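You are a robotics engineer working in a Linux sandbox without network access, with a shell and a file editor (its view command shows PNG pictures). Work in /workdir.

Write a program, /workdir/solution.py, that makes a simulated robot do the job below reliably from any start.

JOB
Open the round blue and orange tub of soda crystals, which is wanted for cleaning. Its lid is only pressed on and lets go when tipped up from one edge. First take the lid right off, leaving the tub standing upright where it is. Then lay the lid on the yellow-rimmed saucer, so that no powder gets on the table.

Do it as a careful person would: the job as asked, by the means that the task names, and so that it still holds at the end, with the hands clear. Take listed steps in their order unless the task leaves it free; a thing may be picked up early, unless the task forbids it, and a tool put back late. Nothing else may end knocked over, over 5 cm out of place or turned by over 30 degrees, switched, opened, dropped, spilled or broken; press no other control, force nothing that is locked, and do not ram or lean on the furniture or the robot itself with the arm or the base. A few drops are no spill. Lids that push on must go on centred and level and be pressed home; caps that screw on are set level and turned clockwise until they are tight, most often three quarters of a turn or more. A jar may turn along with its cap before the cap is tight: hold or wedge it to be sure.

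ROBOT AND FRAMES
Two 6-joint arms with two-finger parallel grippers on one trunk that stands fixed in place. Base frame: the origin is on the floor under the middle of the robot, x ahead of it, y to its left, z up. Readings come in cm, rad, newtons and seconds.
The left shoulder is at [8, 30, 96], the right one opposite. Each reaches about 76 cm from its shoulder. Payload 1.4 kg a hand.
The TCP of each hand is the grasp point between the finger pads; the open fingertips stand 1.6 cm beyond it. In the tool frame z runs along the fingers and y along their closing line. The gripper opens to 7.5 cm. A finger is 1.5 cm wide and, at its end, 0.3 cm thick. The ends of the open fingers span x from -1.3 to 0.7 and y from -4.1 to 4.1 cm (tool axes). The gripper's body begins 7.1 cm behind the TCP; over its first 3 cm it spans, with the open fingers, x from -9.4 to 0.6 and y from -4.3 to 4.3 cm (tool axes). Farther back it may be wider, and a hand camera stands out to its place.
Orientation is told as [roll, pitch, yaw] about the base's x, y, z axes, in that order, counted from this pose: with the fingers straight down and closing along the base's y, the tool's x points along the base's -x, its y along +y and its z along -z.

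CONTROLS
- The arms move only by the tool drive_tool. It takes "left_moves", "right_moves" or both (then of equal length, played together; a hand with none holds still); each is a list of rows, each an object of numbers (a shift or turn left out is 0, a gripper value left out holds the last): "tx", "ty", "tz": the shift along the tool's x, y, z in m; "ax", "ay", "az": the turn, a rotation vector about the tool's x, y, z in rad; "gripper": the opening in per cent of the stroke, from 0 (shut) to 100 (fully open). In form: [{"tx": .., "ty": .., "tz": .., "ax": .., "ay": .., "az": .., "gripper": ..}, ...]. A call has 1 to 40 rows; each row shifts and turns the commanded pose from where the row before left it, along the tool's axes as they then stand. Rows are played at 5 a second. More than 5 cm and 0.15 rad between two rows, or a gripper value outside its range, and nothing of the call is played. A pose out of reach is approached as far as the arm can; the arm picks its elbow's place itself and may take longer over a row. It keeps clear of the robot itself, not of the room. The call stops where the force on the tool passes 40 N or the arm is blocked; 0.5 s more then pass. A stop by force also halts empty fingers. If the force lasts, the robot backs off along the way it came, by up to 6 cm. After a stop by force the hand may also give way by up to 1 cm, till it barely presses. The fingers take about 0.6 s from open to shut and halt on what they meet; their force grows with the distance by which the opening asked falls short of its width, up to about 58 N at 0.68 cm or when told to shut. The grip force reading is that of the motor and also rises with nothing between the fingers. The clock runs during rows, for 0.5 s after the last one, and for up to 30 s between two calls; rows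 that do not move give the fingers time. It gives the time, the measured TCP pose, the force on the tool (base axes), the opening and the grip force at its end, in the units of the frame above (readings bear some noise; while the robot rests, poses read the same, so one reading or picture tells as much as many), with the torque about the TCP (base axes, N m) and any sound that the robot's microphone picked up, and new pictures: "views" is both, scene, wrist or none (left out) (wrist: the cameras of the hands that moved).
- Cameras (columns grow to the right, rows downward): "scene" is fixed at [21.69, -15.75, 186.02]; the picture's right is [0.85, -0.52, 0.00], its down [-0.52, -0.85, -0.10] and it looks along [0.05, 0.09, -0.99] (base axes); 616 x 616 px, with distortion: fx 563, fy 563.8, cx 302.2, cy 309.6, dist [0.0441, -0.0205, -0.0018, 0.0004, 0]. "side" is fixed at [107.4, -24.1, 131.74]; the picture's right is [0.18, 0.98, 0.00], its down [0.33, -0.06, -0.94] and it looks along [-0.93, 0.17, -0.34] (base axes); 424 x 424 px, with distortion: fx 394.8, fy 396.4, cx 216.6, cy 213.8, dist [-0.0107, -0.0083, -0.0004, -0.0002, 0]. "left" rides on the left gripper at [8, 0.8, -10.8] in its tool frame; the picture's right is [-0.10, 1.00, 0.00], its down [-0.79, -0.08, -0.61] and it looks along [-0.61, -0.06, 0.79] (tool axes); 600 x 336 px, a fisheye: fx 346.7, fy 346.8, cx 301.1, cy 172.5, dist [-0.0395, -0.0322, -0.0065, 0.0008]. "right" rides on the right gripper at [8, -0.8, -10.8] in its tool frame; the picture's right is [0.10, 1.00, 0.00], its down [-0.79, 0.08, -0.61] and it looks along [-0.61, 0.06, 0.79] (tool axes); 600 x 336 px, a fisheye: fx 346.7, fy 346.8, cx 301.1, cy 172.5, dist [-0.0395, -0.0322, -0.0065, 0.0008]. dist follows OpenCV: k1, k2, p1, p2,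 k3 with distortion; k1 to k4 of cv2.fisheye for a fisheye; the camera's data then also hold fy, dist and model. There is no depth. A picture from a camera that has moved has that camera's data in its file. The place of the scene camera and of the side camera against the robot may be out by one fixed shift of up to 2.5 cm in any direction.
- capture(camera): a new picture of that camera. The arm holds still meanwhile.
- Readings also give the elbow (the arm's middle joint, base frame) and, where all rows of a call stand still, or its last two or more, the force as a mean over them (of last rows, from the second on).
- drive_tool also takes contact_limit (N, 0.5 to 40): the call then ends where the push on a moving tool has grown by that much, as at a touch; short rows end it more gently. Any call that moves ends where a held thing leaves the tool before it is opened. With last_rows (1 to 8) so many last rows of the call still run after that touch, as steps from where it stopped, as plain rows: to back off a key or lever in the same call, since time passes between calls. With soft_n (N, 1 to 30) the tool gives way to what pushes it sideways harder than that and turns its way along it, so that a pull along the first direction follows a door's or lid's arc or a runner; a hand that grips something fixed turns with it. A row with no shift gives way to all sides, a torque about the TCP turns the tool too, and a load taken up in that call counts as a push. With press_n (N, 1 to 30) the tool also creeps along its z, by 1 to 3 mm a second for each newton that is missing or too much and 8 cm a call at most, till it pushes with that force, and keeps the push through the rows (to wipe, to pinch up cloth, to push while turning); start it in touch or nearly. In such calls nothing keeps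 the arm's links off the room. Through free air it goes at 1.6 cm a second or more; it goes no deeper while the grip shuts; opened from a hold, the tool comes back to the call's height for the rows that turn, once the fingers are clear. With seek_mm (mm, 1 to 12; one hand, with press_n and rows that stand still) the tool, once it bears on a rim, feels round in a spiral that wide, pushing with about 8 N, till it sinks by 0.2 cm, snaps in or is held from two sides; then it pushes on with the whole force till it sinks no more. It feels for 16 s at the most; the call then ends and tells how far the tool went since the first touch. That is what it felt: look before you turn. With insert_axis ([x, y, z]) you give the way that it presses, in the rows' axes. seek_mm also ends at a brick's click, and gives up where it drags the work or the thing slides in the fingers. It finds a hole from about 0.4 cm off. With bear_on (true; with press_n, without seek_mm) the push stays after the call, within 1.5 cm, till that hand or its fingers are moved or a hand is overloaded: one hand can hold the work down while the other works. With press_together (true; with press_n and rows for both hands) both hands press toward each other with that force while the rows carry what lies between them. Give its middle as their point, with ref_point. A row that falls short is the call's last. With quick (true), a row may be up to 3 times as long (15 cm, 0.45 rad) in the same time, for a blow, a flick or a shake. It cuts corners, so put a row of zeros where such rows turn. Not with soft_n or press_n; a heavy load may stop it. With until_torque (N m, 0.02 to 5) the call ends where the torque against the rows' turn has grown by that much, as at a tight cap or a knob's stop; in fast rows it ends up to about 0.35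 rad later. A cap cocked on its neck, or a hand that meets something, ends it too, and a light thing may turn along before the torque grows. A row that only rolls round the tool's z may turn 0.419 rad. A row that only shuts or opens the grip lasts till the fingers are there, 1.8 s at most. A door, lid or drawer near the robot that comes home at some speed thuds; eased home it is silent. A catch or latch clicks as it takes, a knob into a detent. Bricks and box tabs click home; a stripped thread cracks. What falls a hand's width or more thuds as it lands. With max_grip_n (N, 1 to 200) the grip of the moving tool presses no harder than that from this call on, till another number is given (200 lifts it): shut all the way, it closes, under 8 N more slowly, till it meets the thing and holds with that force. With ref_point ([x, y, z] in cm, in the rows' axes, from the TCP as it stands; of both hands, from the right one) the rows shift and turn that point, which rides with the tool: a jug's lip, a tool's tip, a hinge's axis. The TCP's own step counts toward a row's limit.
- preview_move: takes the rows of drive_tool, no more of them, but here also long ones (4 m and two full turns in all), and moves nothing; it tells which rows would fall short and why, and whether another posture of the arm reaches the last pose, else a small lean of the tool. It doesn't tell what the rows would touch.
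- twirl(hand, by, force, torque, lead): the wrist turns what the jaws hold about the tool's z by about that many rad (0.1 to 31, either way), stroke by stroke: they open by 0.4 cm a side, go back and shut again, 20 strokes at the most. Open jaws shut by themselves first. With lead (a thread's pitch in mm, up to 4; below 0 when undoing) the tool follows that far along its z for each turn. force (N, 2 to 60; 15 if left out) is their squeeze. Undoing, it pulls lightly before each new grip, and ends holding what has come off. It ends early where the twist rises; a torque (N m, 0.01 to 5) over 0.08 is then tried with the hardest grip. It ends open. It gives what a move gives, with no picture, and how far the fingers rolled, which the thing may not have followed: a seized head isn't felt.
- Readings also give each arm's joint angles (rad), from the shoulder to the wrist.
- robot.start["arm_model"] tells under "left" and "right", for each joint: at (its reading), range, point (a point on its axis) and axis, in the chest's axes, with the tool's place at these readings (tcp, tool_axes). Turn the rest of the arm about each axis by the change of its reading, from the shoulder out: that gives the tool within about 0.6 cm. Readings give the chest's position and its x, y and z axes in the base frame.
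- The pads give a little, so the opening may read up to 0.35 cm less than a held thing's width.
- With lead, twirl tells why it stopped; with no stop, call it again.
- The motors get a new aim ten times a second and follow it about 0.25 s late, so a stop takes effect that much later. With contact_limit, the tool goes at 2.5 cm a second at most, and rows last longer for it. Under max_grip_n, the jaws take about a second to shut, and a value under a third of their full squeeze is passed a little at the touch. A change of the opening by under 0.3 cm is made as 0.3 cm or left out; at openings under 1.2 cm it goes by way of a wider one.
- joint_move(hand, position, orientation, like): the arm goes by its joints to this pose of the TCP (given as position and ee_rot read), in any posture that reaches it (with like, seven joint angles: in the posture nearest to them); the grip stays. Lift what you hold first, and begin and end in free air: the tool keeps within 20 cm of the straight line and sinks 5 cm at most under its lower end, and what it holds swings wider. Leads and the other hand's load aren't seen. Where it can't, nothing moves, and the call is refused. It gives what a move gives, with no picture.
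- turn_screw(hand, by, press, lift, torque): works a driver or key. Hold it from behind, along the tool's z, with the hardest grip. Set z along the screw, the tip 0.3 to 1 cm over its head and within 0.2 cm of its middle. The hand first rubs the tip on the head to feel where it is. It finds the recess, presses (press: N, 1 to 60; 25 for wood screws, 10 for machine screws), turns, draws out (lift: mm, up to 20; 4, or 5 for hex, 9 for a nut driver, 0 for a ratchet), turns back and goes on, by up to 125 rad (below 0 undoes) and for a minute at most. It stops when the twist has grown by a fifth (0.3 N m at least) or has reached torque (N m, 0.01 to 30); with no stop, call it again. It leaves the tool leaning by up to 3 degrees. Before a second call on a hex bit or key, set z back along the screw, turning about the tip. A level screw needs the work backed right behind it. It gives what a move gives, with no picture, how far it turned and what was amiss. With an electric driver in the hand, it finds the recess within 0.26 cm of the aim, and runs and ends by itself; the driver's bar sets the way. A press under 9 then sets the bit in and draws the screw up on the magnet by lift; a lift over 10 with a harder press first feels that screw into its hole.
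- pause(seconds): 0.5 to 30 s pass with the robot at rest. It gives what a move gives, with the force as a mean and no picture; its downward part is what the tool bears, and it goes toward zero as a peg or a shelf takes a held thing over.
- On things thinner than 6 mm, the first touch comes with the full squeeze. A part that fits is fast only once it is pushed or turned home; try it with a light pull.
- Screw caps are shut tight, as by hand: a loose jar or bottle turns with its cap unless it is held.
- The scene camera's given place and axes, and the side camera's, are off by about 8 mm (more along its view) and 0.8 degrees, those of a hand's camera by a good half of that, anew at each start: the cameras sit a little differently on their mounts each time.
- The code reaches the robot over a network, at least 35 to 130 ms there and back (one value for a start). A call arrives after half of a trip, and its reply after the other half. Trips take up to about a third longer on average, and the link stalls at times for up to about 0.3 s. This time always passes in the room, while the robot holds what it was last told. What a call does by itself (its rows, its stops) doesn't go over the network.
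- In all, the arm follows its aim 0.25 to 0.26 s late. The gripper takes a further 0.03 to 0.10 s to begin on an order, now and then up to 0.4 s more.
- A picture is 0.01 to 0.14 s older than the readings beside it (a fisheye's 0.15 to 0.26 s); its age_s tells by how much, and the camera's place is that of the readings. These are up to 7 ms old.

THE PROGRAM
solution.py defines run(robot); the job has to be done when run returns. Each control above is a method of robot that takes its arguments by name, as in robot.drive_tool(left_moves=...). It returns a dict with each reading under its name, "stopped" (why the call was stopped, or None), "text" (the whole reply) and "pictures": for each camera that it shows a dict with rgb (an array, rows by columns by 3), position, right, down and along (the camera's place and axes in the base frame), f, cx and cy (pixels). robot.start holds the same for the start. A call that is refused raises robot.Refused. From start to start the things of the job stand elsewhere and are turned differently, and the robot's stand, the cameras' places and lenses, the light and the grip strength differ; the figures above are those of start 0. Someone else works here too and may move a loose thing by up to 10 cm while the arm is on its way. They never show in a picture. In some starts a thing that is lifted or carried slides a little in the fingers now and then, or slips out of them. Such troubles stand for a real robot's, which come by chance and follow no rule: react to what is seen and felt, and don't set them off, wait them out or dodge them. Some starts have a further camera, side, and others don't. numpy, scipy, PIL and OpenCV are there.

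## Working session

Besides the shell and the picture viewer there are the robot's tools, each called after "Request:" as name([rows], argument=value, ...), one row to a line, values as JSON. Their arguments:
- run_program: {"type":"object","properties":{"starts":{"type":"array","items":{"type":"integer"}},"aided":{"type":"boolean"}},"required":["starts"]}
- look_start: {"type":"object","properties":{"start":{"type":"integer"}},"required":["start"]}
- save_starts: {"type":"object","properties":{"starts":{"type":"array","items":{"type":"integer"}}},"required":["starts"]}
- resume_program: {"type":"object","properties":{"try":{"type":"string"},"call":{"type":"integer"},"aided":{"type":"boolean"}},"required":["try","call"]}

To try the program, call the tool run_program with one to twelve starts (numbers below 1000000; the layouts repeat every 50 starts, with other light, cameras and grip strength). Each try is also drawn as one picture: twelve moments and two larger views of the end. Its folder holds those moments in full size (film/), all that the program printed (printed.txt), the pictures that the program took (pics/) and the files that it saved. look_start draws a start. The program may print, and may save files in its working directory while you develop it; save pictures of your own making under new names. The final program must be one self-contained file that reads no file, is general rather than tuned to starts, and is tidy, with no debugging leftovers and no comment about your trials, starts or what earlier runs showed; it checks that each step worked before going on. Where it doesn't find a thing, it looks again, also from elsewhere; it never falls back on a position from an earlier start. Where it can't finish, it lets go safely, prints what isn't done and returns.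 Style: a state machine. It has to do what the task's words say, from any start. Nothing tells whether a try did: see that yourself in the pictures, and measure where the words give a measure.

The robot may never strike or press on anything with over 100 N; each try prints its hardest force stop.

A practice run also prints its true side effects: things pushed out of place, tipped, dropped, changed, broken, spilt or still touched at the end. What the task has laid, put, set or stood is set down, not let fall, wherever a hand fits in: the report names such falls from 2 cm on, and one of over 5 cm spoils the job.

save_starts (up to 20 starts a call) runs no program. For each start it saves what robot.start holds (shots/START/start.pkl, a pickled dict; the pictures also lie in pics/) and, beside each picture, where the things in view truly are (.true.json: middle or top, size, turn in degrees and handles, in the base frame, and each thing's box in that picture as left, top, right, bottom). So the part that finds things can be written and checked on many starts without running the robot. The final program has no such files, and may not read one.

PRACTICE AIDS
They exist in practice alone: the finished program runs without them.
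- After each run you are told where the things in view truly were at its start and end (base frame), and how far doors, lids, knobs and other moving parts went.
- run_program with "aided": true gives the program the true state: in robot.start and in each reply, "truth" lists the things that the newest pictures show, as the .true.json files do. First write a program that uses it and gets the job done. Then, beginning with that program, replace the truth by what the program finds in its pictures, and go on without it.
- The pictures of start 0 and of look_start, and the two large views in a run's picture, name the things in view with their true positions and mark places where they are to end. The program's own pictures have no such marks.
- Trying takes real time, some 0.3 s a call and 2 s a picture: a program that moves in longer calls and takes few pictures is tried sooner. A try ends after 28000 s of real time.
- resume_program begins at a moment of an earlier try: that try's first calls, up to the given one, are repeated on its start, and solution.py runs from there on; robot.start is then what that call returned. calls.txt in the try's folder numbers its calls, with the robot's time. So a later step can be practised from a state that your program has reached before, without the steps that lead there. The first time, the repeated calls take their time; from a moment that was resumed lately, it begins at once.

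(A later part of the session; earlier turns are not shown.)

```bash
cd /workdir; cat mk.sh; wc -l src/*.py dev/*.py; cat src/a_head.py src/b_vis.py
```

```text
#!/bin/sh
# mk.sh [extra files]: build solution.py; no extras = the final form
cd /workdir && cat src/a_head.py src/b_vis.py src/c_kin.py src/d_plan.py src/e_job.py "$@" > solution.py && python3 -m py_compile solution.py && wc -l solution.py
   101 src/a_head.py
   289 src/b_vis.py
   230 src/c_kin.py
   198 src/d_plan.py
   233 src/e_job.py
    85 dev/dbg.py
    22 dev/dv.py
    26 dev/e1.py
    28 dev/e2.py
    25 dev/e3.py
    28 dev/e4.py
    31 dev/e5.py
    28 dev/e6.py
    18 dev/e7.py
    29 dev/e8.py
    36 dev/e9.py
   150 dev/lib.py
    31 dev/s21.py
    19 dev/t1.py
    23 dev/t10.py
     8 dev/t11.py
    23 dev/t12.py
    44 dev/t13.py
     7 dev/t14.py
    15 dev/t15.py
     8 dev/t16.py
    13 dev/t17.py
     9 dev/t18.py
    16 dev/t19.py
     6 dev/t2.py
    10 dev/t20.py
    26 dev/t21.py
    11 dev/t22.py
    18 dev/t23.py
    27 dev/t24.py
    13 dev/t3.py
    15 dev/t4.py
    29 dev/t5.py
    59 dev/t6.py
    32 dev/t7.py
     7 dev/t8.py
    26 dev/t9.py
    62 dev/vis.py
    53 dev/x1.py
    29 dev/x2.py
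     8 dev/x3.py
    36 dev/x4.py
  2240 total
"""Open the tub of soda crystals and lay its lid on the saucer.

The tub is wider than a gripper opens, and a hand on the lid only holds the lid shut. So
both hands clamp the tub's wall between their fingertips, and one of them opens its jaws
under the lid's skirt: the lower finger stays on the wall while the upper one tips the lid
up. One hand then pinches the rim of the loose lid, carries it over and lays it down.

Lengths are in cm, angles in rad, forces in N.
"""
from dataclasses import dataclass

import cv2
import numpy as np
from scipy.ndimage import map_coordinates
from scipy.optimize import least_squares
from scipy.spatial.transform import Rotation

# The things. Heights on the tub count from the top of its lid.
LID_RADIUS, LID_HEIGHT, PRINT_RADIUS, PRINT_DEPTH = 5.9, 0.88, 4.95, 0.14
TUB_HEIGHT, TUB_TOP_RADIUS, TUB_FOOT_RADIUS = 11.1, 5.53, 4.99
LABEL_TOP, LABEL_BOTTOM = 1.47, 10.77
SAUCER_RADIUS, SAUCER_HEIGHT = 7.0, 1.9

# The robot.
HANDS = ("left", "right")
JOINTS = [0, 1, 3, 4, 5, 6]
STIFFNESS = np.array([80.0, 80.0, 80.0, 15.0, 15.0, 15.0])  # N m / rad
FRICTION_LAG = np.array([3, 10, 6, 6, 4, 3]) / 1000  # how far a moving joint trails its aim
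STROKE = 7.5
TIP = np.array([-0.15, 0.0, 1.55])  # middle of the fingers' ends, tool axes
TIP_HALF_WIDTH = 0.6
# A finger's outline in the hand camera's view, tool axes, y counted from its pad.
FINGER = np.array([[0.6, 2.24, -5.0], [0.6, 1.55, -3.3], [0.6, 0.76, -1.5], [0.6, 0.26, 1.1],
                   [0.47, 0.15, 1.53], [0.47, 0.0, 1.53], [-0.79, 0.0, 1.3], [-2.55, 0.0, -1.0],
                   [-3.78, 0.0, -3.0]])
# Balls (tool axes, radius) that stand for the fingertips, the camera, the motor and the body.
HULL = np.array([[*TIP, 1], [8, 0, -10.8, 2.4], [-4.4, 0, -13, 3], [-4.4, 0, -18, 3]]
                + [[x, y, z, 0.3] for x in (0.4, -9.2) for y in (-4, 4) for z in (-7.3, -10)])
# The outline of a lid that is pinched by its rim, tool axes.
HELD_LID = np.array([[6.3 * np.sin(t), y, 7 + 6.3 * np.cos(t)]
                     for t in np.linspace(0, 2 * np.pi, 24) for y in (-0.9, 0.9)])
FINGERS_DOWN = np.diag([-1.0, 1.0, -1.0])
UP = np.array([0.0, 0.0, 1.0])


# ---------------------------------------------------------------- geometry

def unit(v):
    v = np.asarray(v, float)
    return v / np.linalg.norm(v, axis=-1, keepdims=True)


def turn(vector):
    return cv2.Rodrigues(np.asarray(vector, float))[0]


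def turn_vector(matrix):
    return Rotation.from_matrix(matrix).as_rotvec()


def heading(azimuth):
    return np.array([np.cos(azimuth), np.sin(azimuth), 0.0])


def azimuth_of(v):
    return np.arctan2(v[1], v[0])


def level(v):
    return v * [1, 1, 0]


def flat_distance(a, b):
    return float(np.hypot(a[0] - b[0], a[1] - b[1]))


def spokes(normal, count):
    """Unit vectors all round the given normal."""
    a = unit(np.cross([0.0, 1.0, 0.0], normal))
    t = np.linspace(0, 2 * np.pi, count, endpoint=False)
    return np.outer(np.cos(t), a) + np.outer(np.sin(t), np.cross(normal, a))


def side_grip(azimuth, dip, side):
    """Tool axes with the fingers one above the other, dipping below the horizontal."""
    z = heading(azimuth) * np.cos(dip) - UP * np.sin(dip)
    y = side * unit(UP - z * z[2])
    return np.column_stack([np.cross(y, z), y, z])


def level_grip(azimuth, dip):
    """Tool axes with the fingers side by side, dipping below the horizontal."""
    z, y = heading(azimuth) * np.cos(dip) - UP * np.sin(dip), heading(azimuth + np.pi / 2)
    return np.column_stack([np.cross(y, z), y, z])


def wall_radius(depth):
    """The tub's radius this far under the top of its lid."""
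    return np.interp(depth, [0.4, TUB_HEIGHT], [TUB_TOP_RADIUS, TUB_FOOT_RADIUS])


# ---------------------------------------------------------------- seeing

class Picture:
    """A picture with its camera model; `hidden` marks pixels covered by the own fingers."""

    def __init__(self, data):
        self.rgb = np.asarray(data["rgb"], np.float32)
        self.position = np.array(data["position"], float)
        self.axes = np.array([data["right"], data["down"], data["along"]], float)
        self.focal = np.array([data["f"], data.get("fy", data["f"])])
        self.centre = np.array([data["cx"], data["cy"]])
        self.dist = np.r_[data.get("dist", []), np.zeros(5)]
        self.fisheye = data.get("model") == "fisheye"
        self.hidden = np.zeros(self.rgb.shape[:2], np.uint8)
        self.channels = {}

    def project(self, points):
        x, y, z = np.moveaxis((np.asarray(points) - self.position) @ self.axes.T, -1, 0)
        d = self.dist
        if self.fisheye:
            r = np.hypot(x, y) + 1e-9
            t = np.minimum(np.arctan2(r, z), 1.2)
            k = t * np.polyval([d[3], d[2], d[1], d[0], 1.0], t * t) / r
            u, v = x * k, y * k
        else:
            x, y = (np.clip(a / np.maximum(z, 1e-3), -1.2, 1.2) for a in (x, y))
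            r2 = x * x + y * y
            k = np.polyval([d[4], d[1], d[0], 1.0], r2)
            u = x * k + 2 * d[2] * x * y + d[3] * (r2 + 2 * x * x)
            v = y * k + d[2] * (r2 + 2 * y * y) + 2 * d[3] * x * y
        return np.stack([u, v], -1) * self.focal + self.centre

    def shows(self, pixels):
        height, width = self.hidden.shape
        inside = np.all((pixels > 2) & (pixels < [width - 3, height - 3]), axis=-1)
        return inside & (sample(self.hidden, pixels, 0) == 0)

    def channel(self, weights):
        if weights not in self.channels:
            self.channels[weights] = cv2.GaussianBlur(self.rgb @ np.float32(weights), (0, 0), 0.7)
        return self.channels[weights]

    def hide(self, points):
        hull = cv2.convexHull(np.int32(self.project(points)))
        cv2.fillConvexPoly(self.hidden, hull, 1)
        cv2.polylines(self.hidden, [hull], True, 1, 7)


YELLOW, RED, GREEN, REDDISH = (0, 1, -1), (1, 0, 0), (0, 1, 0), (1.5, -1, -0.5)


def sample(image, pixels, order=1):
    return map_coordinates(image, [pixels[..., 1], pixels[..., 0]], order=order, mode="nearest")


@dataclass
class Disc:
    """A bright disc with a yellowish rim, as it appears on a level plane."""
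    centre: np.ndarray
    radius: float
    score: float
    band: float  # how far the rim's colour reaches inward: high on the lid, nil on the saucer
    eye: np.ndarray

    def placed(self, radius):
        """Where its middle is if it really has this radius."""
        return self.eye + (self.centre - self.eye) * radius / self.radius

    def at_height(self, height):
        """Where its middle is if it really lies at this height."""
        return self.placed(self.radius * (height - self.eye[2]) / (self.centre[2] - self.eye[2]))


def find_discs(picture, height, cell=0.25):
    """The discs in a picture, best first, from a plan view of the plane at this height."""
    xs, ys = np.arange(15, 105, cell), np.arange(-60, 60, cell)
    grid = np.stack(np.meshgrid(xs, ys, [height]), -1)[:, :, 0]
    pixels = picture.project(grid)
    seen = picture.shows(pixels).astype(np.float32)
    green, yellow = (sample(picture.channel(c), pixels) for c in (GREEN, YELLOW))
    darkest = sample(cv2.GaussianBlur(picture.rgb.min(2), (0, 0), 1.5), pixels)
    white = np.percentile(darkest[seen > 0], 99.7) if seen.any() else 255.0
    bright = np.clip((darkest - 0.72 * white) / (0.18 * white + 1), 0, 1) * seen
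    gy, gx = np.gradient(green)
    soft = seen / (np.hypot(gx, gy) + 3)
    ridge = np.clip((yellow - cv2.GaussianBlur(yellow, (0, 0), 4)) / 8, -1, 1) * seen
    size = int(8.5 / cell)
    ox, oy = np.meshgrid(*[np.arange(-size, size + 1) * cell] * 2)
    rho = np.hypot(ox, oy) + 1e-6

    def spread(image, kernel, total):
        return cv2.filter2D(np.float32(image), -1, np.float32(kernel / total.sum()),
                            borderType=cv2.BORDER_CONSTANT)

    radii = np.arange(5.0, 8.0, 0.125)
    middle = spread(bright, rho < 3.8, rho < 3.8)
    scores = []
    for radius in radii:
        ring, rim = (np.exp(-((rho - r) / cell) ** 2) for r in (radius, radius - 0.25))
        edge = -spread(gx * soft, ring * ox / rho, ring) - spread(gy * soft, ring * oy / rho, ring)
        scores.append((edge + 0.6 * spread(ridge, rim, rim)) * (0.3 + 0.7 * middle))
    scores = np.array(scores)
    best, discs = scores.max(0), []
    while best.max() > 0.5 and len(discs) < 4:
        row, col = np.unravel_index(best.argmax(), best.shape)
        centre, radius = grid[row, col], radii[scores[:, row, col].argmax()]
        rings = centre + spokes(UP, 48) * radius * np.array([0.4, 0.6, 0.89, 0.92])[:, None, None]
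        tint = np.median(sample(picture.channel(YELLOW), picture.project(rings)), axis=1)
        discs.append(Disc(centre, radius, best.max(), tint[2:].mean() - tint[:2].mean(),
                          picture.position))
        best[np.linalg.norm(grid - centre, axis=-1) < 8] = 0
    return discs


@dataclass
class Fit:
    """A round thing: the middle of its top, its axis, and how much of its outline was found."""
    top: np.ndarray
    normal: np.ndarray
    found: int
    share: float


def circle_edge(centre, radius, normal, keep, inward, colour):
    """An outline: points, tangents, the way to the side with more of `colour`, and the colour."""
    rays = spokes(normal, len(keep))
    inner = inward[0] * -rays + inward[1] * normal
    return centre + radius * rays, np.cross(normal, rays), inner, keep, colour


def upright_edges(eye, top, normal, depths, radii, colour, sign):
    """The two sides of a standing round body as seen from `eye`."""
    away = eye - top - normal * ((eye - top) @ normal)
    cosine = np.clip(radii / np.linalg.norm(away), 0, 0.99)[:, None]
    across = np.cross(normal, unit(away))
    edges = []
    for side in (1, -1):
        rays = cosine * unit(away) + side * np.sqrt(1 - cosine ** 2) * across
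        points = top - np.outer(depths, normal) + radii[:, None] * rays
        edges.append((points, np.tile(normal, (len(depths), 1)), -sign * rays,
                      np.ones(len(depths), bool), colour))
    return edges


def lid_outline(eye, top, normal):
    facing, above = spokes(normal, 90) @ (eye - top), (eye - top) @ normal
    near, far = facing > LID_RADIUS + 1, facing < LID_RADIUS - 1
    upper = far & (above > 1.2) | near & (above < 0.2)
    depths = np.linspace(0.2, 0.7, 4)
    return [circle_edge(top - LID_HEIGHT * normal, LID_RADIUS, normal, near, (0, 1), YELLOW),
            circle_edge(top, LID_RADIUS, normal, upper, (0, -1), YELLOW),
            circle_edge(top - PRINT_DEPTH * normal, PRINT_RADIUS, normal, np.full(90, above > 4),
                        (-1, 0), YELLOW),
            *upright_edges(eye, top, normal, depths, np.full(4, LID_RADIUS), YELLOW, 1)]


def body_outline(eye, top, normal):
    facing, above = spokes(normal, 90) @ (eye - top), (eye - top) @ normal
    near = facing > LID_RADIUS + 1.5
    depths = np.linspace(2.2 + 0.08 * max(above, 0), 9.8, 22)
    return [circle_edge(top - LABEL_TOP * normal, wall_radius(LABEL_TOP), normal,
                        near & (above < 0.45 * facing - 3), (0, 1), RED),
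            circle_edge(top - LABEL_BOTTOM * normal, wall_radius(LABEL_BOTTOM), normal, near,
                        (0, -1), RED),
            *upright_edges(eye, top, normal, depths, wall_radius(depths), REDDISH, -1)]


def tub_outline(eye, top, normal):
    return lid_outline(eye, top, normal) + body_outline(eye, top, normal)


def saucer_outline(eye, top, normal):
    return [circle_edge(top, SAUCER_RADIUS, normal, np.ones(90, bool), (1, 0), GREEN)]


def contrast(picture, outline, top, normal, shifts):
    """How well the picture's colours agree with an outline, for each of its shifts."""
    total = np.zeros(len(shifts))
    for points, _, inward, keep, colour in outline(picture.position, top, normal):
        if keep.any():
            some = np.flatnonzero(keep)[::keep.sum() // 12 + 1]
            inner, outer = (picture.project(points[some] + side * inward[some] + shifts[:, None])
                            for side in (0.35, -0.35))
            step = sample(picture.channel(colour), inner, 0) - sample(picture.channel(colour), outer, 0)
            agreement = np.tanh(step / 40) * (picture.shows(inner) & picture.shows(outer))
            total += agreement.mean(1) * keep.sum() ** 0.25
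    return total


def candidates(picture, outline, top, normal, span):
    """The few places within `span` of a guess where an outline suits the picture best."""
    along = unit(top - picture.position)
    across = np.arange(-span, span + 0.01, 0.4)
    grid = np.stack(np.meshgrid(across, across, across[1::3]), -1).reshape(-1, 3)
    shifts = grid @ np.vstack([spokes(along, 4)[:2], along])
    shifts = shifts[np.abs(shifts[:, 2]) < 4.5]
    scores = contrast(picture, outline, top, normal, shifts)
    for _ in range(4):
        shift = shifts[scores.argmax()]
        scores[np.linalg.norm(shifts - shift, axis=1) < 2] = -np.inf
        yield top + shift


def fit_outline(picture, outline, top, normal=UP, reach=(14, 8, 4, 3), slack=1.0, lean=0.06):
    """Pull a model's outline on to the picture's edges, searching `reach` pixels per round."""
    tilts = spokes(normal, 4)[:2]
    state = np.r_[top, 0.0, 0.0]

    def edges(x):
        return outline(picture.position, x[:3], unit(normal + x[3:] @ tilts))

    for span in reach:
        steps = np.arange(-span - 1.5, span + 1.51, 0.5)
        normals, hits, usable, visible = [], [], [], 0
        for points, tangents, inward, keep, colour in edges(state):
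            pixels = picture.project(points)
            along = unit(picture.project(points + 0.02 * tangents) - pixels + 1e-9)
            out = along[:, ::-1] * [1, -1]
            inner = picture.project(points + 0.02 * inward) - pixels
            out *= np.where((out * inner).sum(1) > 0, -1, 1)[:, None]
            profile = sample(picture.channel(colour), pixels[:, None] + out[:, None] * steps[:, None])
            drop, offsets = profile[:, :-4] - profile[:, 4:], steps[2:-2]
            at = (drop * (1 - 0.4 * np.abs(offsets) / span))[:, 1:-1].argmax(1) + 1
            before, peak, after = (drop[np.arange(len(at)), at + k] for k in (-1, 0, 1))
            fine = np.clip(0.25 * (before - after) / np.minimum(before - 2 * peak + after, -1e-6),
                           -0.5, 0.5)
            hit = pixels + out * (offsets[at] + fine)[:, None]
            keep = keep & picture.shows(pixels)
            visible += keep.sum()
            normals.append(out)
            hits.append(hit)
            usable.append(keep & picture.shows(hit) & (peak > 10))
        usable = np.concatenate(usable)
        if usable.sum() < 15:
            return Fit(state[:3], normal, 0, 0.0)
        normals, hits = np.vstack(normals)[usable], np.vstack(hits)[usable]

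        def misfit(x):
            points = np.vstack([edge[0] for edge in edges(x)])[usable]
            return np.r_[((picture.project(points) - hits) * normals).sum(1),
                         (x[:3] - top) / slack, x[3:] / lean]

        result = least_squares(misfit, state, loss="cauchy", f_scale=max(0.7, span / 4),
                               x_scale=[1, 1, 1, 0.1, 0.1], max_nfev=12)
        state = result.x
    found = int((np.abs(result.fun[:-5]) < 1.5).sum())
    return Fit(state[:3], unit(normal + state[3:] @ tilts), found, found / visible)


def search(picture, outline, top, normal, span):
    """The best fit of an outline within `span` of a guess, or None."""
    fits = [fit_outline(picture, outline, top, normal)] if span < 3 else []
    places = candidates(picture, outline, top, normal, span)
    while len(fits) < 4 and not any(fit.share > 0.8 and fit.found > 30 for fit in fits):
        fits.append(fit_outline(picture, outline, next(places), normal))
    return max((fit for fit in fits if fit.share > 0.65 and fit.found > 30),
               key=lambda fit: fit.share, default=None)


def lid_rise(picture, body):
    """How far the skirt on the camera's side stands above its seat on this tub; nan if unseen."""
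    rays = spokes(body.normal, 120)
    rays = rays[rays @ (picture.position - body.top) > LID_RADIUS + 3]
    rises = np.arange(-0.4, 3.0, 0.04)
    skirt = body.top + LID_RADIUS * rays[:, None] + np.outer(rises - LID_HEIGHT, body.normal)
    pixels = picture.project(skirt)
    yellow, seen = sample(picture.channel(YELLOW), pixels), picture.shows(pixels)
    step = (yellow[:, 4:] - yellow[:, :-4]) * np.minimum.accumulate(seen, axis=1)[:, 4:]
    sharp = step.max(1) > max(12, 0.4 * step.max())
    lowest = (step * np.exp(-rises[2:-2])).argmax(1)
    return np.median(rises[2:-2][lowest[sharp]]) if sharp.sum() > 4 else np.nan


def finger_match(picture, position, axes, width, shifts):
    """How well the fingers' outline lies on edges if the camera is shifted so (tool axes)."""
    steps = np.diff(FINGER, axis=0)
    counts = np.ceil(np.linalg.norm(steps, axis=1) * 1.5 + 1).astype(int)
    points = np.vstack([a + np.outer((np.arange(n) + 0.5) / n, step)
                        for a, step, n in zip(FINGER, steps, counts)]) + [0, width / 2, 0]
    points, tangents = (np.vstack([v, v * [1, -1, 1]]) @ axes.T
                        for v in (points, np.repeat(unit(steps), counts, axis=0)))
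    points = points + position
    along = unit(picture.project(points + 0.02 * tangents) - picture.project(points))
    pixels = picture.project(points - (shifts @ axes.T)[:, None])
    edge = 0.0
    for colour in (RED, GREEN):
        gy, gx = np.gradient(cv2.GaussianBlur(np.sqrt(picture.channel(colour)), (0, 0), 0.8))
        edge += np.abs(sample(gx, pixels) * along[:, 1] - sample(gy, pixels) * along[:, 0])
    return (edge / (edge + 0.6)).mean(1)
```

```bash
cd /workdir; cat src/c_kin.py src/d_plan.py
```

```text
# ---------------------------------------------------------------- the arms

class Kinematics:
    """A swivel, three parallel pitch joints, and a wrist whose yaw and roll axes meet."""

    STRAIGHT = np.array([0, 0, np.pi / 2, 0, np.pi / 2, 0])

    def __init__(self, start, hand):
        model, chest = start["arm_model"][hand], np.array(start["chest axes"])
        self.at = np.array(model["at"])[JOINTS]
        self.low, self.high = np.array(model["range"])[JOINTS].T
        self.axis = unit(np.array(model["axis"])[JOINTS] @ chest)
        self.point = start["chest position"] + np.array(model["point"])[JOINTS] @ chest
        self.tcp = start["chest position"] + np.array(model["tcp"]) @ chest
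        self.tool = Rotation.from_matrix((np.array(model["tool_axes"]) @ chest).T).as_matrix()

        position, self.straight, points, axes = self.chain(self.STRAIGHT)
        wrist = points[4] + axes[4] * (axes[4] @ (points[5] - points[4]))
        self.wrist = self.straight.T @ (wrist - position)
        self.signs = np.sign([axes[0, 2], axes[1, 1], axes[2, 1], axes[3, 1], axes[4, 2], axes[5, 0]])
        self.links = np.diff(np.vstack([points[:4], wrist]), axis=0) @ [1j, 0, 1]
        self.stretched = np.pi / 2 - np.angle(self.links[2] / self.links[1])

    def chain(self, q):
        """The tool's position and axes, and a point and the axis of each joint."""
        rotation, shift, points, axes = np.eye(3), np.zeros(3), [], []
        for point, axis, angle in zip(self.point, self.axis, q - self.at):
            points.append(rotation @ point + shift)
            axes.append(rotation @ axis)
            rotation = rotation @ turn(axis * angle)
            shift = points[-1] - rotation @ point
        return rotation @ self.tcp + shift, rotation @ self.tool, np.array(points), np.array(axes)

    def pose(self, q):
        return self.chain(q)[:2]

    def solve(self, position, axes):
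        """The joint angles for a pose, whatever their limits; too far bends the elbow backward."""
        reach = position + axes @ self.wrist - self.point[0]
        swivel = azimuth_of(reach)
        pitch, yaw, roll = Rotation.from_matrix(
            turn(-swivel * UP) @ axes @ self.straight.T).as_euler("YZX")
        foot, upper, fore, hand = self.links
        goal = reach[2] + 1j * np.hypot(*reach[:2]) - foot - hand * np.exp(1j * pitch)
        cosine = (abs(goal) ** 2 - abs(upper) ** 2 - abs(fore) ** 2) / (2 * abs(upper * fore))
        bend = np.arccos(max(cosine, -1)) if cosine < 1 else -np.arccosh(cosine)
        elbow = bend - np.angle(fore / upper)
        shoulder = np.angle(goal / (upper + fore * np.exp(1j * elbow)))
        angles = [swivel, shoulder, elbow, pitch - shoulder - elbow, yaw, roll]
        return self.STRAIGHT + self.signs * angles

    def margin(self, q):
        """How far the joints are from their limits, a stretched elbow and a locked wrist."""
        bend = q[2] - self.stretched
        return min(*(q - self.low), *(self.high - q), bend * abs(bend) - 0.03, np.sin(q[4]) - 0.2)

    def reaches(self, q, room):
        return np.all(q > self.low + room) and np.all(q < self.high - room) and q[2] > self.stretched

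    def give(self, q, force, point=TIP):
        """By how much the soft joints must be aimed beyond q to push so at a point of the tool."""
        position, tool, points, axes = self.chain(q)
        return np.cross(axes, position + tool @ point - points) @ force / 100 / STIFFNESS

    def balls(self, q):
        """Centres and radii of balls that stand for the hand and the forearm."""
        position, tool, points, _ = self.chain(q)
        forearm = np.linspace(points[3], points[2], 4)
        return np.vstack([position + HULL[:, :3] @ tool.T, forearm]), np.r_[HULL[:, 3], [3.3] * 4]

    def lowest(self, q):
        centres, radii = self.balls(q)
        return (centres[:, 2] - radii).min()


class Setback(Exception):
    """A step did not work out."""


class Arm:
    """One arm: its readings, its aim, and what its camera has told about its errors."""

    def __init__(self, robot, hand):
        self.robot, self.hand = robot, hand
        self.kin = Kinematics(robot.start, hand)
        self.read(robot.start)
        self.aim = self.q
        self.home = np.array([self.q[0], -0.12, 1.52, 1.35, np.pi / 2, 0.0])  # raised and drawn back
        self.holds_lid = False
        self.offset = np.zeros(3)  # a thing's place in the readings, against that in the layout
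        self.lean = np.eye(3)  # turns true directions into those of the readings
        self.mount = np.zeros(3)  # the camera's true place against its given one, tool axes
        self.finger_views = []
        self.calibrate(Picture(robot.start["pictures"][hand]))

    def read(self, reply):
        self.position = np.array(reply[f"{self.hand}_position"])
        self.axes = Rotation.from_euler("xyz", reply[f"{self.hand}_ee_rot"]).as_matrix() @ FINGERS_DOWN
        self.tip = self.position + self.axes @ TIP
        self.q = np.array(reply[f"{self.hand}_joint angles"])[JOINTS]
        self.width = reply[f"{self.hand}_width"]

    def calibrate(self, picture):
        """Place the camera on its mount by where it sees the open fingers."""
        self.finger_views.append((picture, self.position, self.axes, self.width))
        self.mount = np.zeros(3)
        for step, count in ((0.08, 19), (0.025, 4)):
            line = np.arange(-count, count + 1) * step
            grid = np.stack(np.meshgrid(line, line, line[1::2]), -1).reshape(-1, 3)
            shifts = self.mount + grid @ picture.axes @ self.axes
            self.mount = shifts[sum(finger_match(*v, shifts) for v in self.finger_views).argmax()]

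    def picture(self):
        data = self.robot.capture(camera=self.hand)["pictures"][self.hand]
        if self.width > STROKE - 0.5 and len(self.finger_views) < 2:
            self.calibrate(Picture(data))
        picture = Picture(data)
        picture.position += self.axes @ self.mount
        finger = np.vstack([FINGER, [[0.8, 2.4, -7], [-9, 0, -7]]]) + [0, self.width / 2, 0]
        body = np.array([[x, y, z] for x in (1.5, -9) for y in (-6, 6) for z in (-6.6, -9)])
        parts = [finger, finger * [1, -1, 1], body] + [HELD_LID] * self.holds_lid
        for part in parts:
            picture.hide(self.position + part @ self.axes.T)
        return picture

    def apparent(self, point):
        return self.tip + self.lean @ (point - self.tip)

    def actual(self, point):
        return self.tip + self.lean.T @ (point - self.tip)

    def solve(self, tip, axes):
        """The joint readings at which the fingertips are at `tip` and the tool truly has `axes`."""
        return self.kin.solve(tip - self.lean @ axes @ TIP, self.lean @ axes)

    def angles(self, tip, axes):
        q = self.solve(tip, axes)
        if not self.kin.reaches(q, -0.05):
            raise Setback(f"the {self.hand} arm does not reach")
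        return q

    def straight(self, tip, axes):
        """Aims that take the fingertips along a line, leading each joint by its friction."""
        here = self.lean.T @ self.axes
        swing = turn_vector(axes @ here.T)
        parts = np.linspace(0, 1, int(np.linalg.norm(tip - self.tip) / 2) + 2)
        line = np.array([self.angles(self.tip + f * (tip - self.tip), turn(f * swing) @ here)
                         for f in parts])
        steps, lead = np.diff(line, axis=0), self.aim - self.q
        ways = np.clip(steps / 0.002, -1, 1)
        leads = ways * np.clip(np.sign(steps) * lead, FRICTION_LAG, 2 * FRICTION_LAG)
        return list(line[1:] + self.q - line[0] + leads)

    def shifted(self, shift):
        """The aim for moving the hand a little while it keeps pushing as it does."""
        axes = self.lean.T @ self.axes
        return self.aim + self.angles(self.tip + shift, axes) - self.angles(self.tip, axes)

    def overhead(self, goal, floor):
        """Aims that lead to `goal` with the whole hand above `floor` on the way."""
        path, start = [self.aim], self.kin.pose(self.aim)
        for rise in np.arange(1.5, floor - self.kin.lowest(self.aim) + 1.5, 1.5):
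            q = self.kin.solve(start[0] + rise * UP, start[1])
            if not self.kin.reaches(q, 0.03):
                break
            path.append(q)
        for q in np.linspace(path[-1], goal, 14)[:-1]:
            while self.kin.lowest(q) < floor and q[1] > self.kin.low[1] + 0.1:
                q[1] -= 0.01
            path.append(q)
        return path + [goal]

    def course(self, path, pace):
        """A path cut fine, and how many rows it takes to get to each of its points."""
        path = np.clip([self.aim, *path], self.kin.low + 0.01, self.kin.high - 0.01)
        fine = np.vstack([self.aim, *(np.linspace(a, b, 4)[1:] for a, b in zip(path, path[1:]))])
        poses = [self.kin.pose(q) for q in fine]
        steps = [max(np.linalg.norm(b[0] - a[0]) / pace,
                     np.linalg.norm(turn_vector(b[1] @ a[1].T)) / 0.11, 1e-6)
                 for a, b in zip(poses, poses[1:])]
        return fine, np.r_[0, np.cumsum(steps)]

    def rows(self, aims, width):
        poses, rows = [self.kin.pose(q) for q in (self.aim, *aims)], []
        for (a, axes), (b, then) in zip(poses, poses[1:]):
            step = np.r_[axes.T @ (b - a) / 100, turn_vector(axes.T @ then)]
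            rows.append(dict(zip(("tx", "ty", "tz", "ax", "ay", "az"), step.tolist())))
            if width is not None:
                rows[-1]["gripper"] = float(np.clip(100 * width / STROKE, 0, 100))
        return rows


class Arms:
    """Both arms, driven alone or together along paths of joint angles."""

    def __init__(self, robot):
        self.robot = robot
        self.both = [Arm(robot, hand) for hand in HANDS]

    def drive(self, paths, widths=None, pace=3.5, rest=1, **options):
        courses = {arm: arm.course(path, pace) for arm, path in paths.items()}
        count = max(int(np.ceil(rows[-1])) for _, rows in courses.values())
        parts = np.r_[np.linspace(0, 1, max(count, 1) + 1)[1:], [1] * rest]
        for chunk in np.array_split(parts, (len(parts) + 39) // 40):
            moves = {}
            for arm, (fine, rows) in courses.items():
                aims = np.column_stack([np.interp(chunk * rows[-1], rows, joint) for joint in fine.T])
                moves[f"{arm.hand}_moves"] = arm.rows(aims, (widths or {}).get(arm))
                arm.aim = aims[-1]
            reply = self.robot.drive_tool(**moves, **options)
            for arm in self.both:
                arm.read(reply)
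                if reply["stopped"]:
                    arm.aim = arm.q
            if reply["stopped"]:
                raise Setback(reply["stopped"])

    def settle(self, poses, tolerance=0.2, **options):
        """Bring the fingertips to their poses, making up for sag and friction."""
        for _ in range(4):
            self.drive({arm: arm.straight(*pose) for arm, pose in poses.items()}, **options)
            poses = {arm: pose for arm, pose in poses.items()
                     if np.linalg.norm((arm.tip - pose[0]) * [0.6, 0.6, 1]) > tolerance}
            if not poses:
                return

    def grip(self, arm, width, **options):
        self.drive({arm: []}, {arm: width}, **options)


# ---------------------------------------------------------------- planning

SQUEEZES = (18.0, 24.0, 29.0)
WRIST_GIVE = 0.27  # how far the wrist's joints may be from their aims
PRY_DEPTH, PRY_WIDTH, PRY_LEAN = 2.7, 1.3, np.radians(6.5)
BRACE_DEPTH, BRACE_DOWNWARD = 3.4, 0.3
PINCH_DEPTH, PINCH_WIDTH = 0.4, 2.8
LAY_DIP, LEAVE_DIP = np.radians([14, 32])
STANDOFF = 2.6
CLUTTER_HEIGHT = 5.0  # small things may stand about unseen


@dataclass
class Layout:
    """The top of the tub's lid and the middle of the saucer's rim."""
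    tub: np.ndarray
    saucer: np.ndarray

    def crowding(self, centres, radii):
        """How near these balls come to the table, the things and the trunk; inf if they touch."""
        heights = centres[:, 2] - (self.tub[2] - TUB_HEIGHT)
        rooms = [heights, np.maximum(centres[:, 0] - 15, centres[:, 2] - 103)]
        for middle, radius, height in ((self.tub, LID_RADIUS, TUB_HEIGHT),
                                       (self.saucer, SAUCER_RADIUS + 2, SAUCER_HEIGHT)):
            outside = np.linalg.norm(level(centres - middle), axis=1) - radius
            rooms.append(np.maximum(outside, heights - height))
        room = (np.array(rooms) - radii).min()
        beyond = level(centres - self.tub) @ (self.saucer - self.tub) < 0
        stoop = (CLUTTER_HEIGHT - heights + radii)[beyond].max(initial=0)
        return np.inf if room < 0.5 else 0.4 * max(3.0 - room, 0) ** 2 + stoop


@dataclass
class Approach:
    """How a hand meets the tub's wall."""
    arm: Arm
    ahead: np.ndarray  # the way it comes
    push: np.ndarray  # its force for each newton of squeeze
    axes: np.ndarray
    depth: float  # under the top of the lid
    width: float

    @property
    def distance(self):
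        """How far before the tub's axis the fingertips touch."""
        aside = self.width / 2 * np.cross(UP, self.ahead) @ self.axes[:, 1]
        return np.sqrt(wall_radius(self.depth) ** 2 - aside ** 2)

    def pose(self, top, gap=0.0):
        corner = self.axes[:, 0] * TIP_HALF_WIDTH * np.clip(8 * self.ahead @ self.axes[:, 0], -1, 1)
        return top - (self.distance + gap) * self.ahead - self.depth * UP - corner, self.axes

    def lookout(self, top):
        """A pose above the things from which the hand's camera has the tub in view."""
        x, y, z = self.axes.T
        place = 5 * UP - 13 * self.ahead
        if abs(y[2]) > 0.5:
            place = 9.5 * UP - 10.5 * unit(level(z)) + 2 * unit(level(x))
        easier = np.sign(np.cross(z, top - self.arm.kin.point[0])[2]) * UP
        for swing in np.arange(0, 0.5, 0.08):
            pose = top + turn(swing * easier) @ place, turn(swing * easier) @ self.axes
            if self.arm.kin.margin(self.arm.solve(*pose)) > 0.15:
                break
        return pose

    def give(self, q):
        """The joints' give for each newton of squeeze, whose level part aims at the tub's axis."""
        kin, axis = self.arm.kin, TIP + self.distance * self.ahead @ self.axes
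        return kin.give(q, level(self.push), axis) + kin.give(q, self.push[2] * UP)

    def hardship(self, layout):
        top = layout.tub
        return hardship(self.arm, layout, [self.pose(top), self.pose(top, STANDOFF + 0.5)], self.give)


def hardship(arm, layout, poses, give=None):
    """How badly the poses suit an arm, the first being that of its work."""
    kin, cost = arm.kin, 0.0
    for index, (tip, axes) in enumerate(poses):
        q = arm.solve(tip + arm.offset, axes)
        margin = kin.margin(q)
        if margin < -0.5:
            return np.inf
        if index == 0:
            centres, radii = kin.balls(q)
            centres = tip + (centres[1:] - centres[0]) @ arm.lean
            cost += layout.crowding(centres, radii[1:])
        if index == 0 and give:
            loaded = SQUEEZES[1] * give(q)
            margin = min(margin, kin.margin(q + loaded) + 0.1)
            cost += 8 * max(np.linalg.norm(loaded[3:]) - WRIST_GIVE / 2, 0)
        cost += 20 * max(0.3 - margin, 0) ** 2 + 60 * max(0.03 - margin, 0)
    return cost


def awkwardness(slant):
    return slant ** 2 + 8 * max(abs(slant) - 0.53, 0)


def pry_ways(arm, azimuth):
    """Approaches, with their drawbacks, in which only the pad of the lower finger meets the wall."""
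    inward = heading(azimuth)
    for slant in np.radians([0, 10, -10, 20, -20, 30, -30, 36, -36]):
        for sway in np.radians([0, 8, 16] if slant else [0]):
            y = unit(UP - inward * np.tan(PRY_LEAN) + np.cross(UP, inward) * np.tan(sway) * np.sign(slant))
            z = heading(azimuth + slant)
            z = unit(z - UP * (z @ y) / y[2])
            for side in (1, -1):
                axes = np.column_stack([np.cross(side * y, z), side * y, z])
                yield awkwardness(slant) + 2 * sway, Approach(arm, inward, inward, axes, PRY_DEPTH, PRY_WIDTH)


def brace_ways(arm, azimuth):
    """Approaches, with their drawbacks, in which the wall lies between the wide open fingertips."""
    push = heading(azimuth) - BRACE_DOWNWARD * UP
    for slant in np.radians([0, 10, -10, 20, -20, 30, -30, 38, -38]):
        for dip in np.radians([36, 28]):
            axes = level_grip(azimuth + slant, dip)
            yield awkwardness(slant), Approach(arm, heading(azimuth + slant), push, axes, BRACE_DEPTH, STROKE)


def pinch_ways(arm, side):
    for azimuth in np.radians(np.arange(-120, 121, 7.5)):
        axes = side_grip(azimuth, 0.04, side)
        yield 0.0, Approach(arm, heading(azimuth), np.zeros(3), axes, PINCH_DEPTH, PINCH_WIDTH)


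def dislike(way, failed):
    """The drawback of an approach for being like those that have failed."""
    return sum(1.5 for f in failed if (f.arm, f.depth) == (way.arm, way.depth) and f.ahead @ way.ahead > 0.97)


def best_way(ways, layout, failed, bound=np.inf):
    best = np.inf, None
    for cost, way in ways:
        cost += dislike(way, failed)
        if cost < min(best[0], bound):
            cost += way.hardship(layout)
            if cost < best[0]:
                best = cost, way
    return best


def plan_clamp(arms, layout, failed):
    """The prying and the bracing hand's approaches, from opposite sides of the tub."""
    best = np.inf, None
    for azimuth in np.radians(np.arange(-155, -24, 7.5)):
        sides = list(zip(arms, (azimuth, azimuth + np.pi)))
        for prying, bracing in (sides, sides[::-1]):
            cost, brace = best_way(brace_ways(*bracing), layout, failed, best[0])
            if cost < best[0]:
                extra, pry = best_way(pry_ways(*prying), layout, failed, best[0] - cost)
                if cost + extra < best[0]:
                    best = cost + extra, (pry, brace)
    if best[1] is None:
        raise Setback("the hands cannot get at the tub from two sides")
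    return best[1]


@dataclass
class Laying:
    """How a hand that holds the lid by its rim comes at the saucer."""
    azimuth: float
    side: float

    def pose(self, saucer, rise, dip=LAY_DIP, back=0.0):
        """The pose with the lid over the saucer's middle and the fingertips `rise` over its rim."""
        tip = saucer - (TUB_TOP_RADIUS - 0.4 + back) * heading(self.azimuth) + rise * UP
        return tip, side_grip(self.azimuth, dip, self.side)


def plan_lay(arm, layout, side):
    best, saucer = (np.inf, None), layout.saucer
    for azimuth in np.radians(np.arange(-120, 121, 10)):
        lay = Laying(azimuth, side)
        cost = (hardship(arm, layout, [lay.pose(saucer, 3.0), lay.pose(saucer, 14.0, 0.0)])
                + hardship(arm, layout, [lay.pose(saucer, 1.5, LEAVE_DIP, 3.0), lay.pose(saucer, 1.0, LEAVE_DIP)]))
        facing = heading(azimuth) @ unit(saucer - layout.tub)
        cost += max(facing, 0) * max(34 - flat_distance(saucer, layout.tub), 0) / 8
        if cost < best[0]:
            best = cost, lay
    return best


def plan_pinch(arms, layout, failed):
    """The approach of the hand that is to take the lid by its rim and carry it."""
    best = np.inf, None
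    for arm in arms:
        for side in (1, -1):
            laying, _ = plan_lay(arm, layout, side)
            cost, pinch = best_way(pinch_ways(arm, side), layout, failed, best[0] - laying if laying < np.inf else 0)
            if laying + cost < best[0]:
                best = laying + cost, (pinch,)
    if best[1] is None:
        raise Setback("no hand can take the lid to the saucer")
    return best[1]
```

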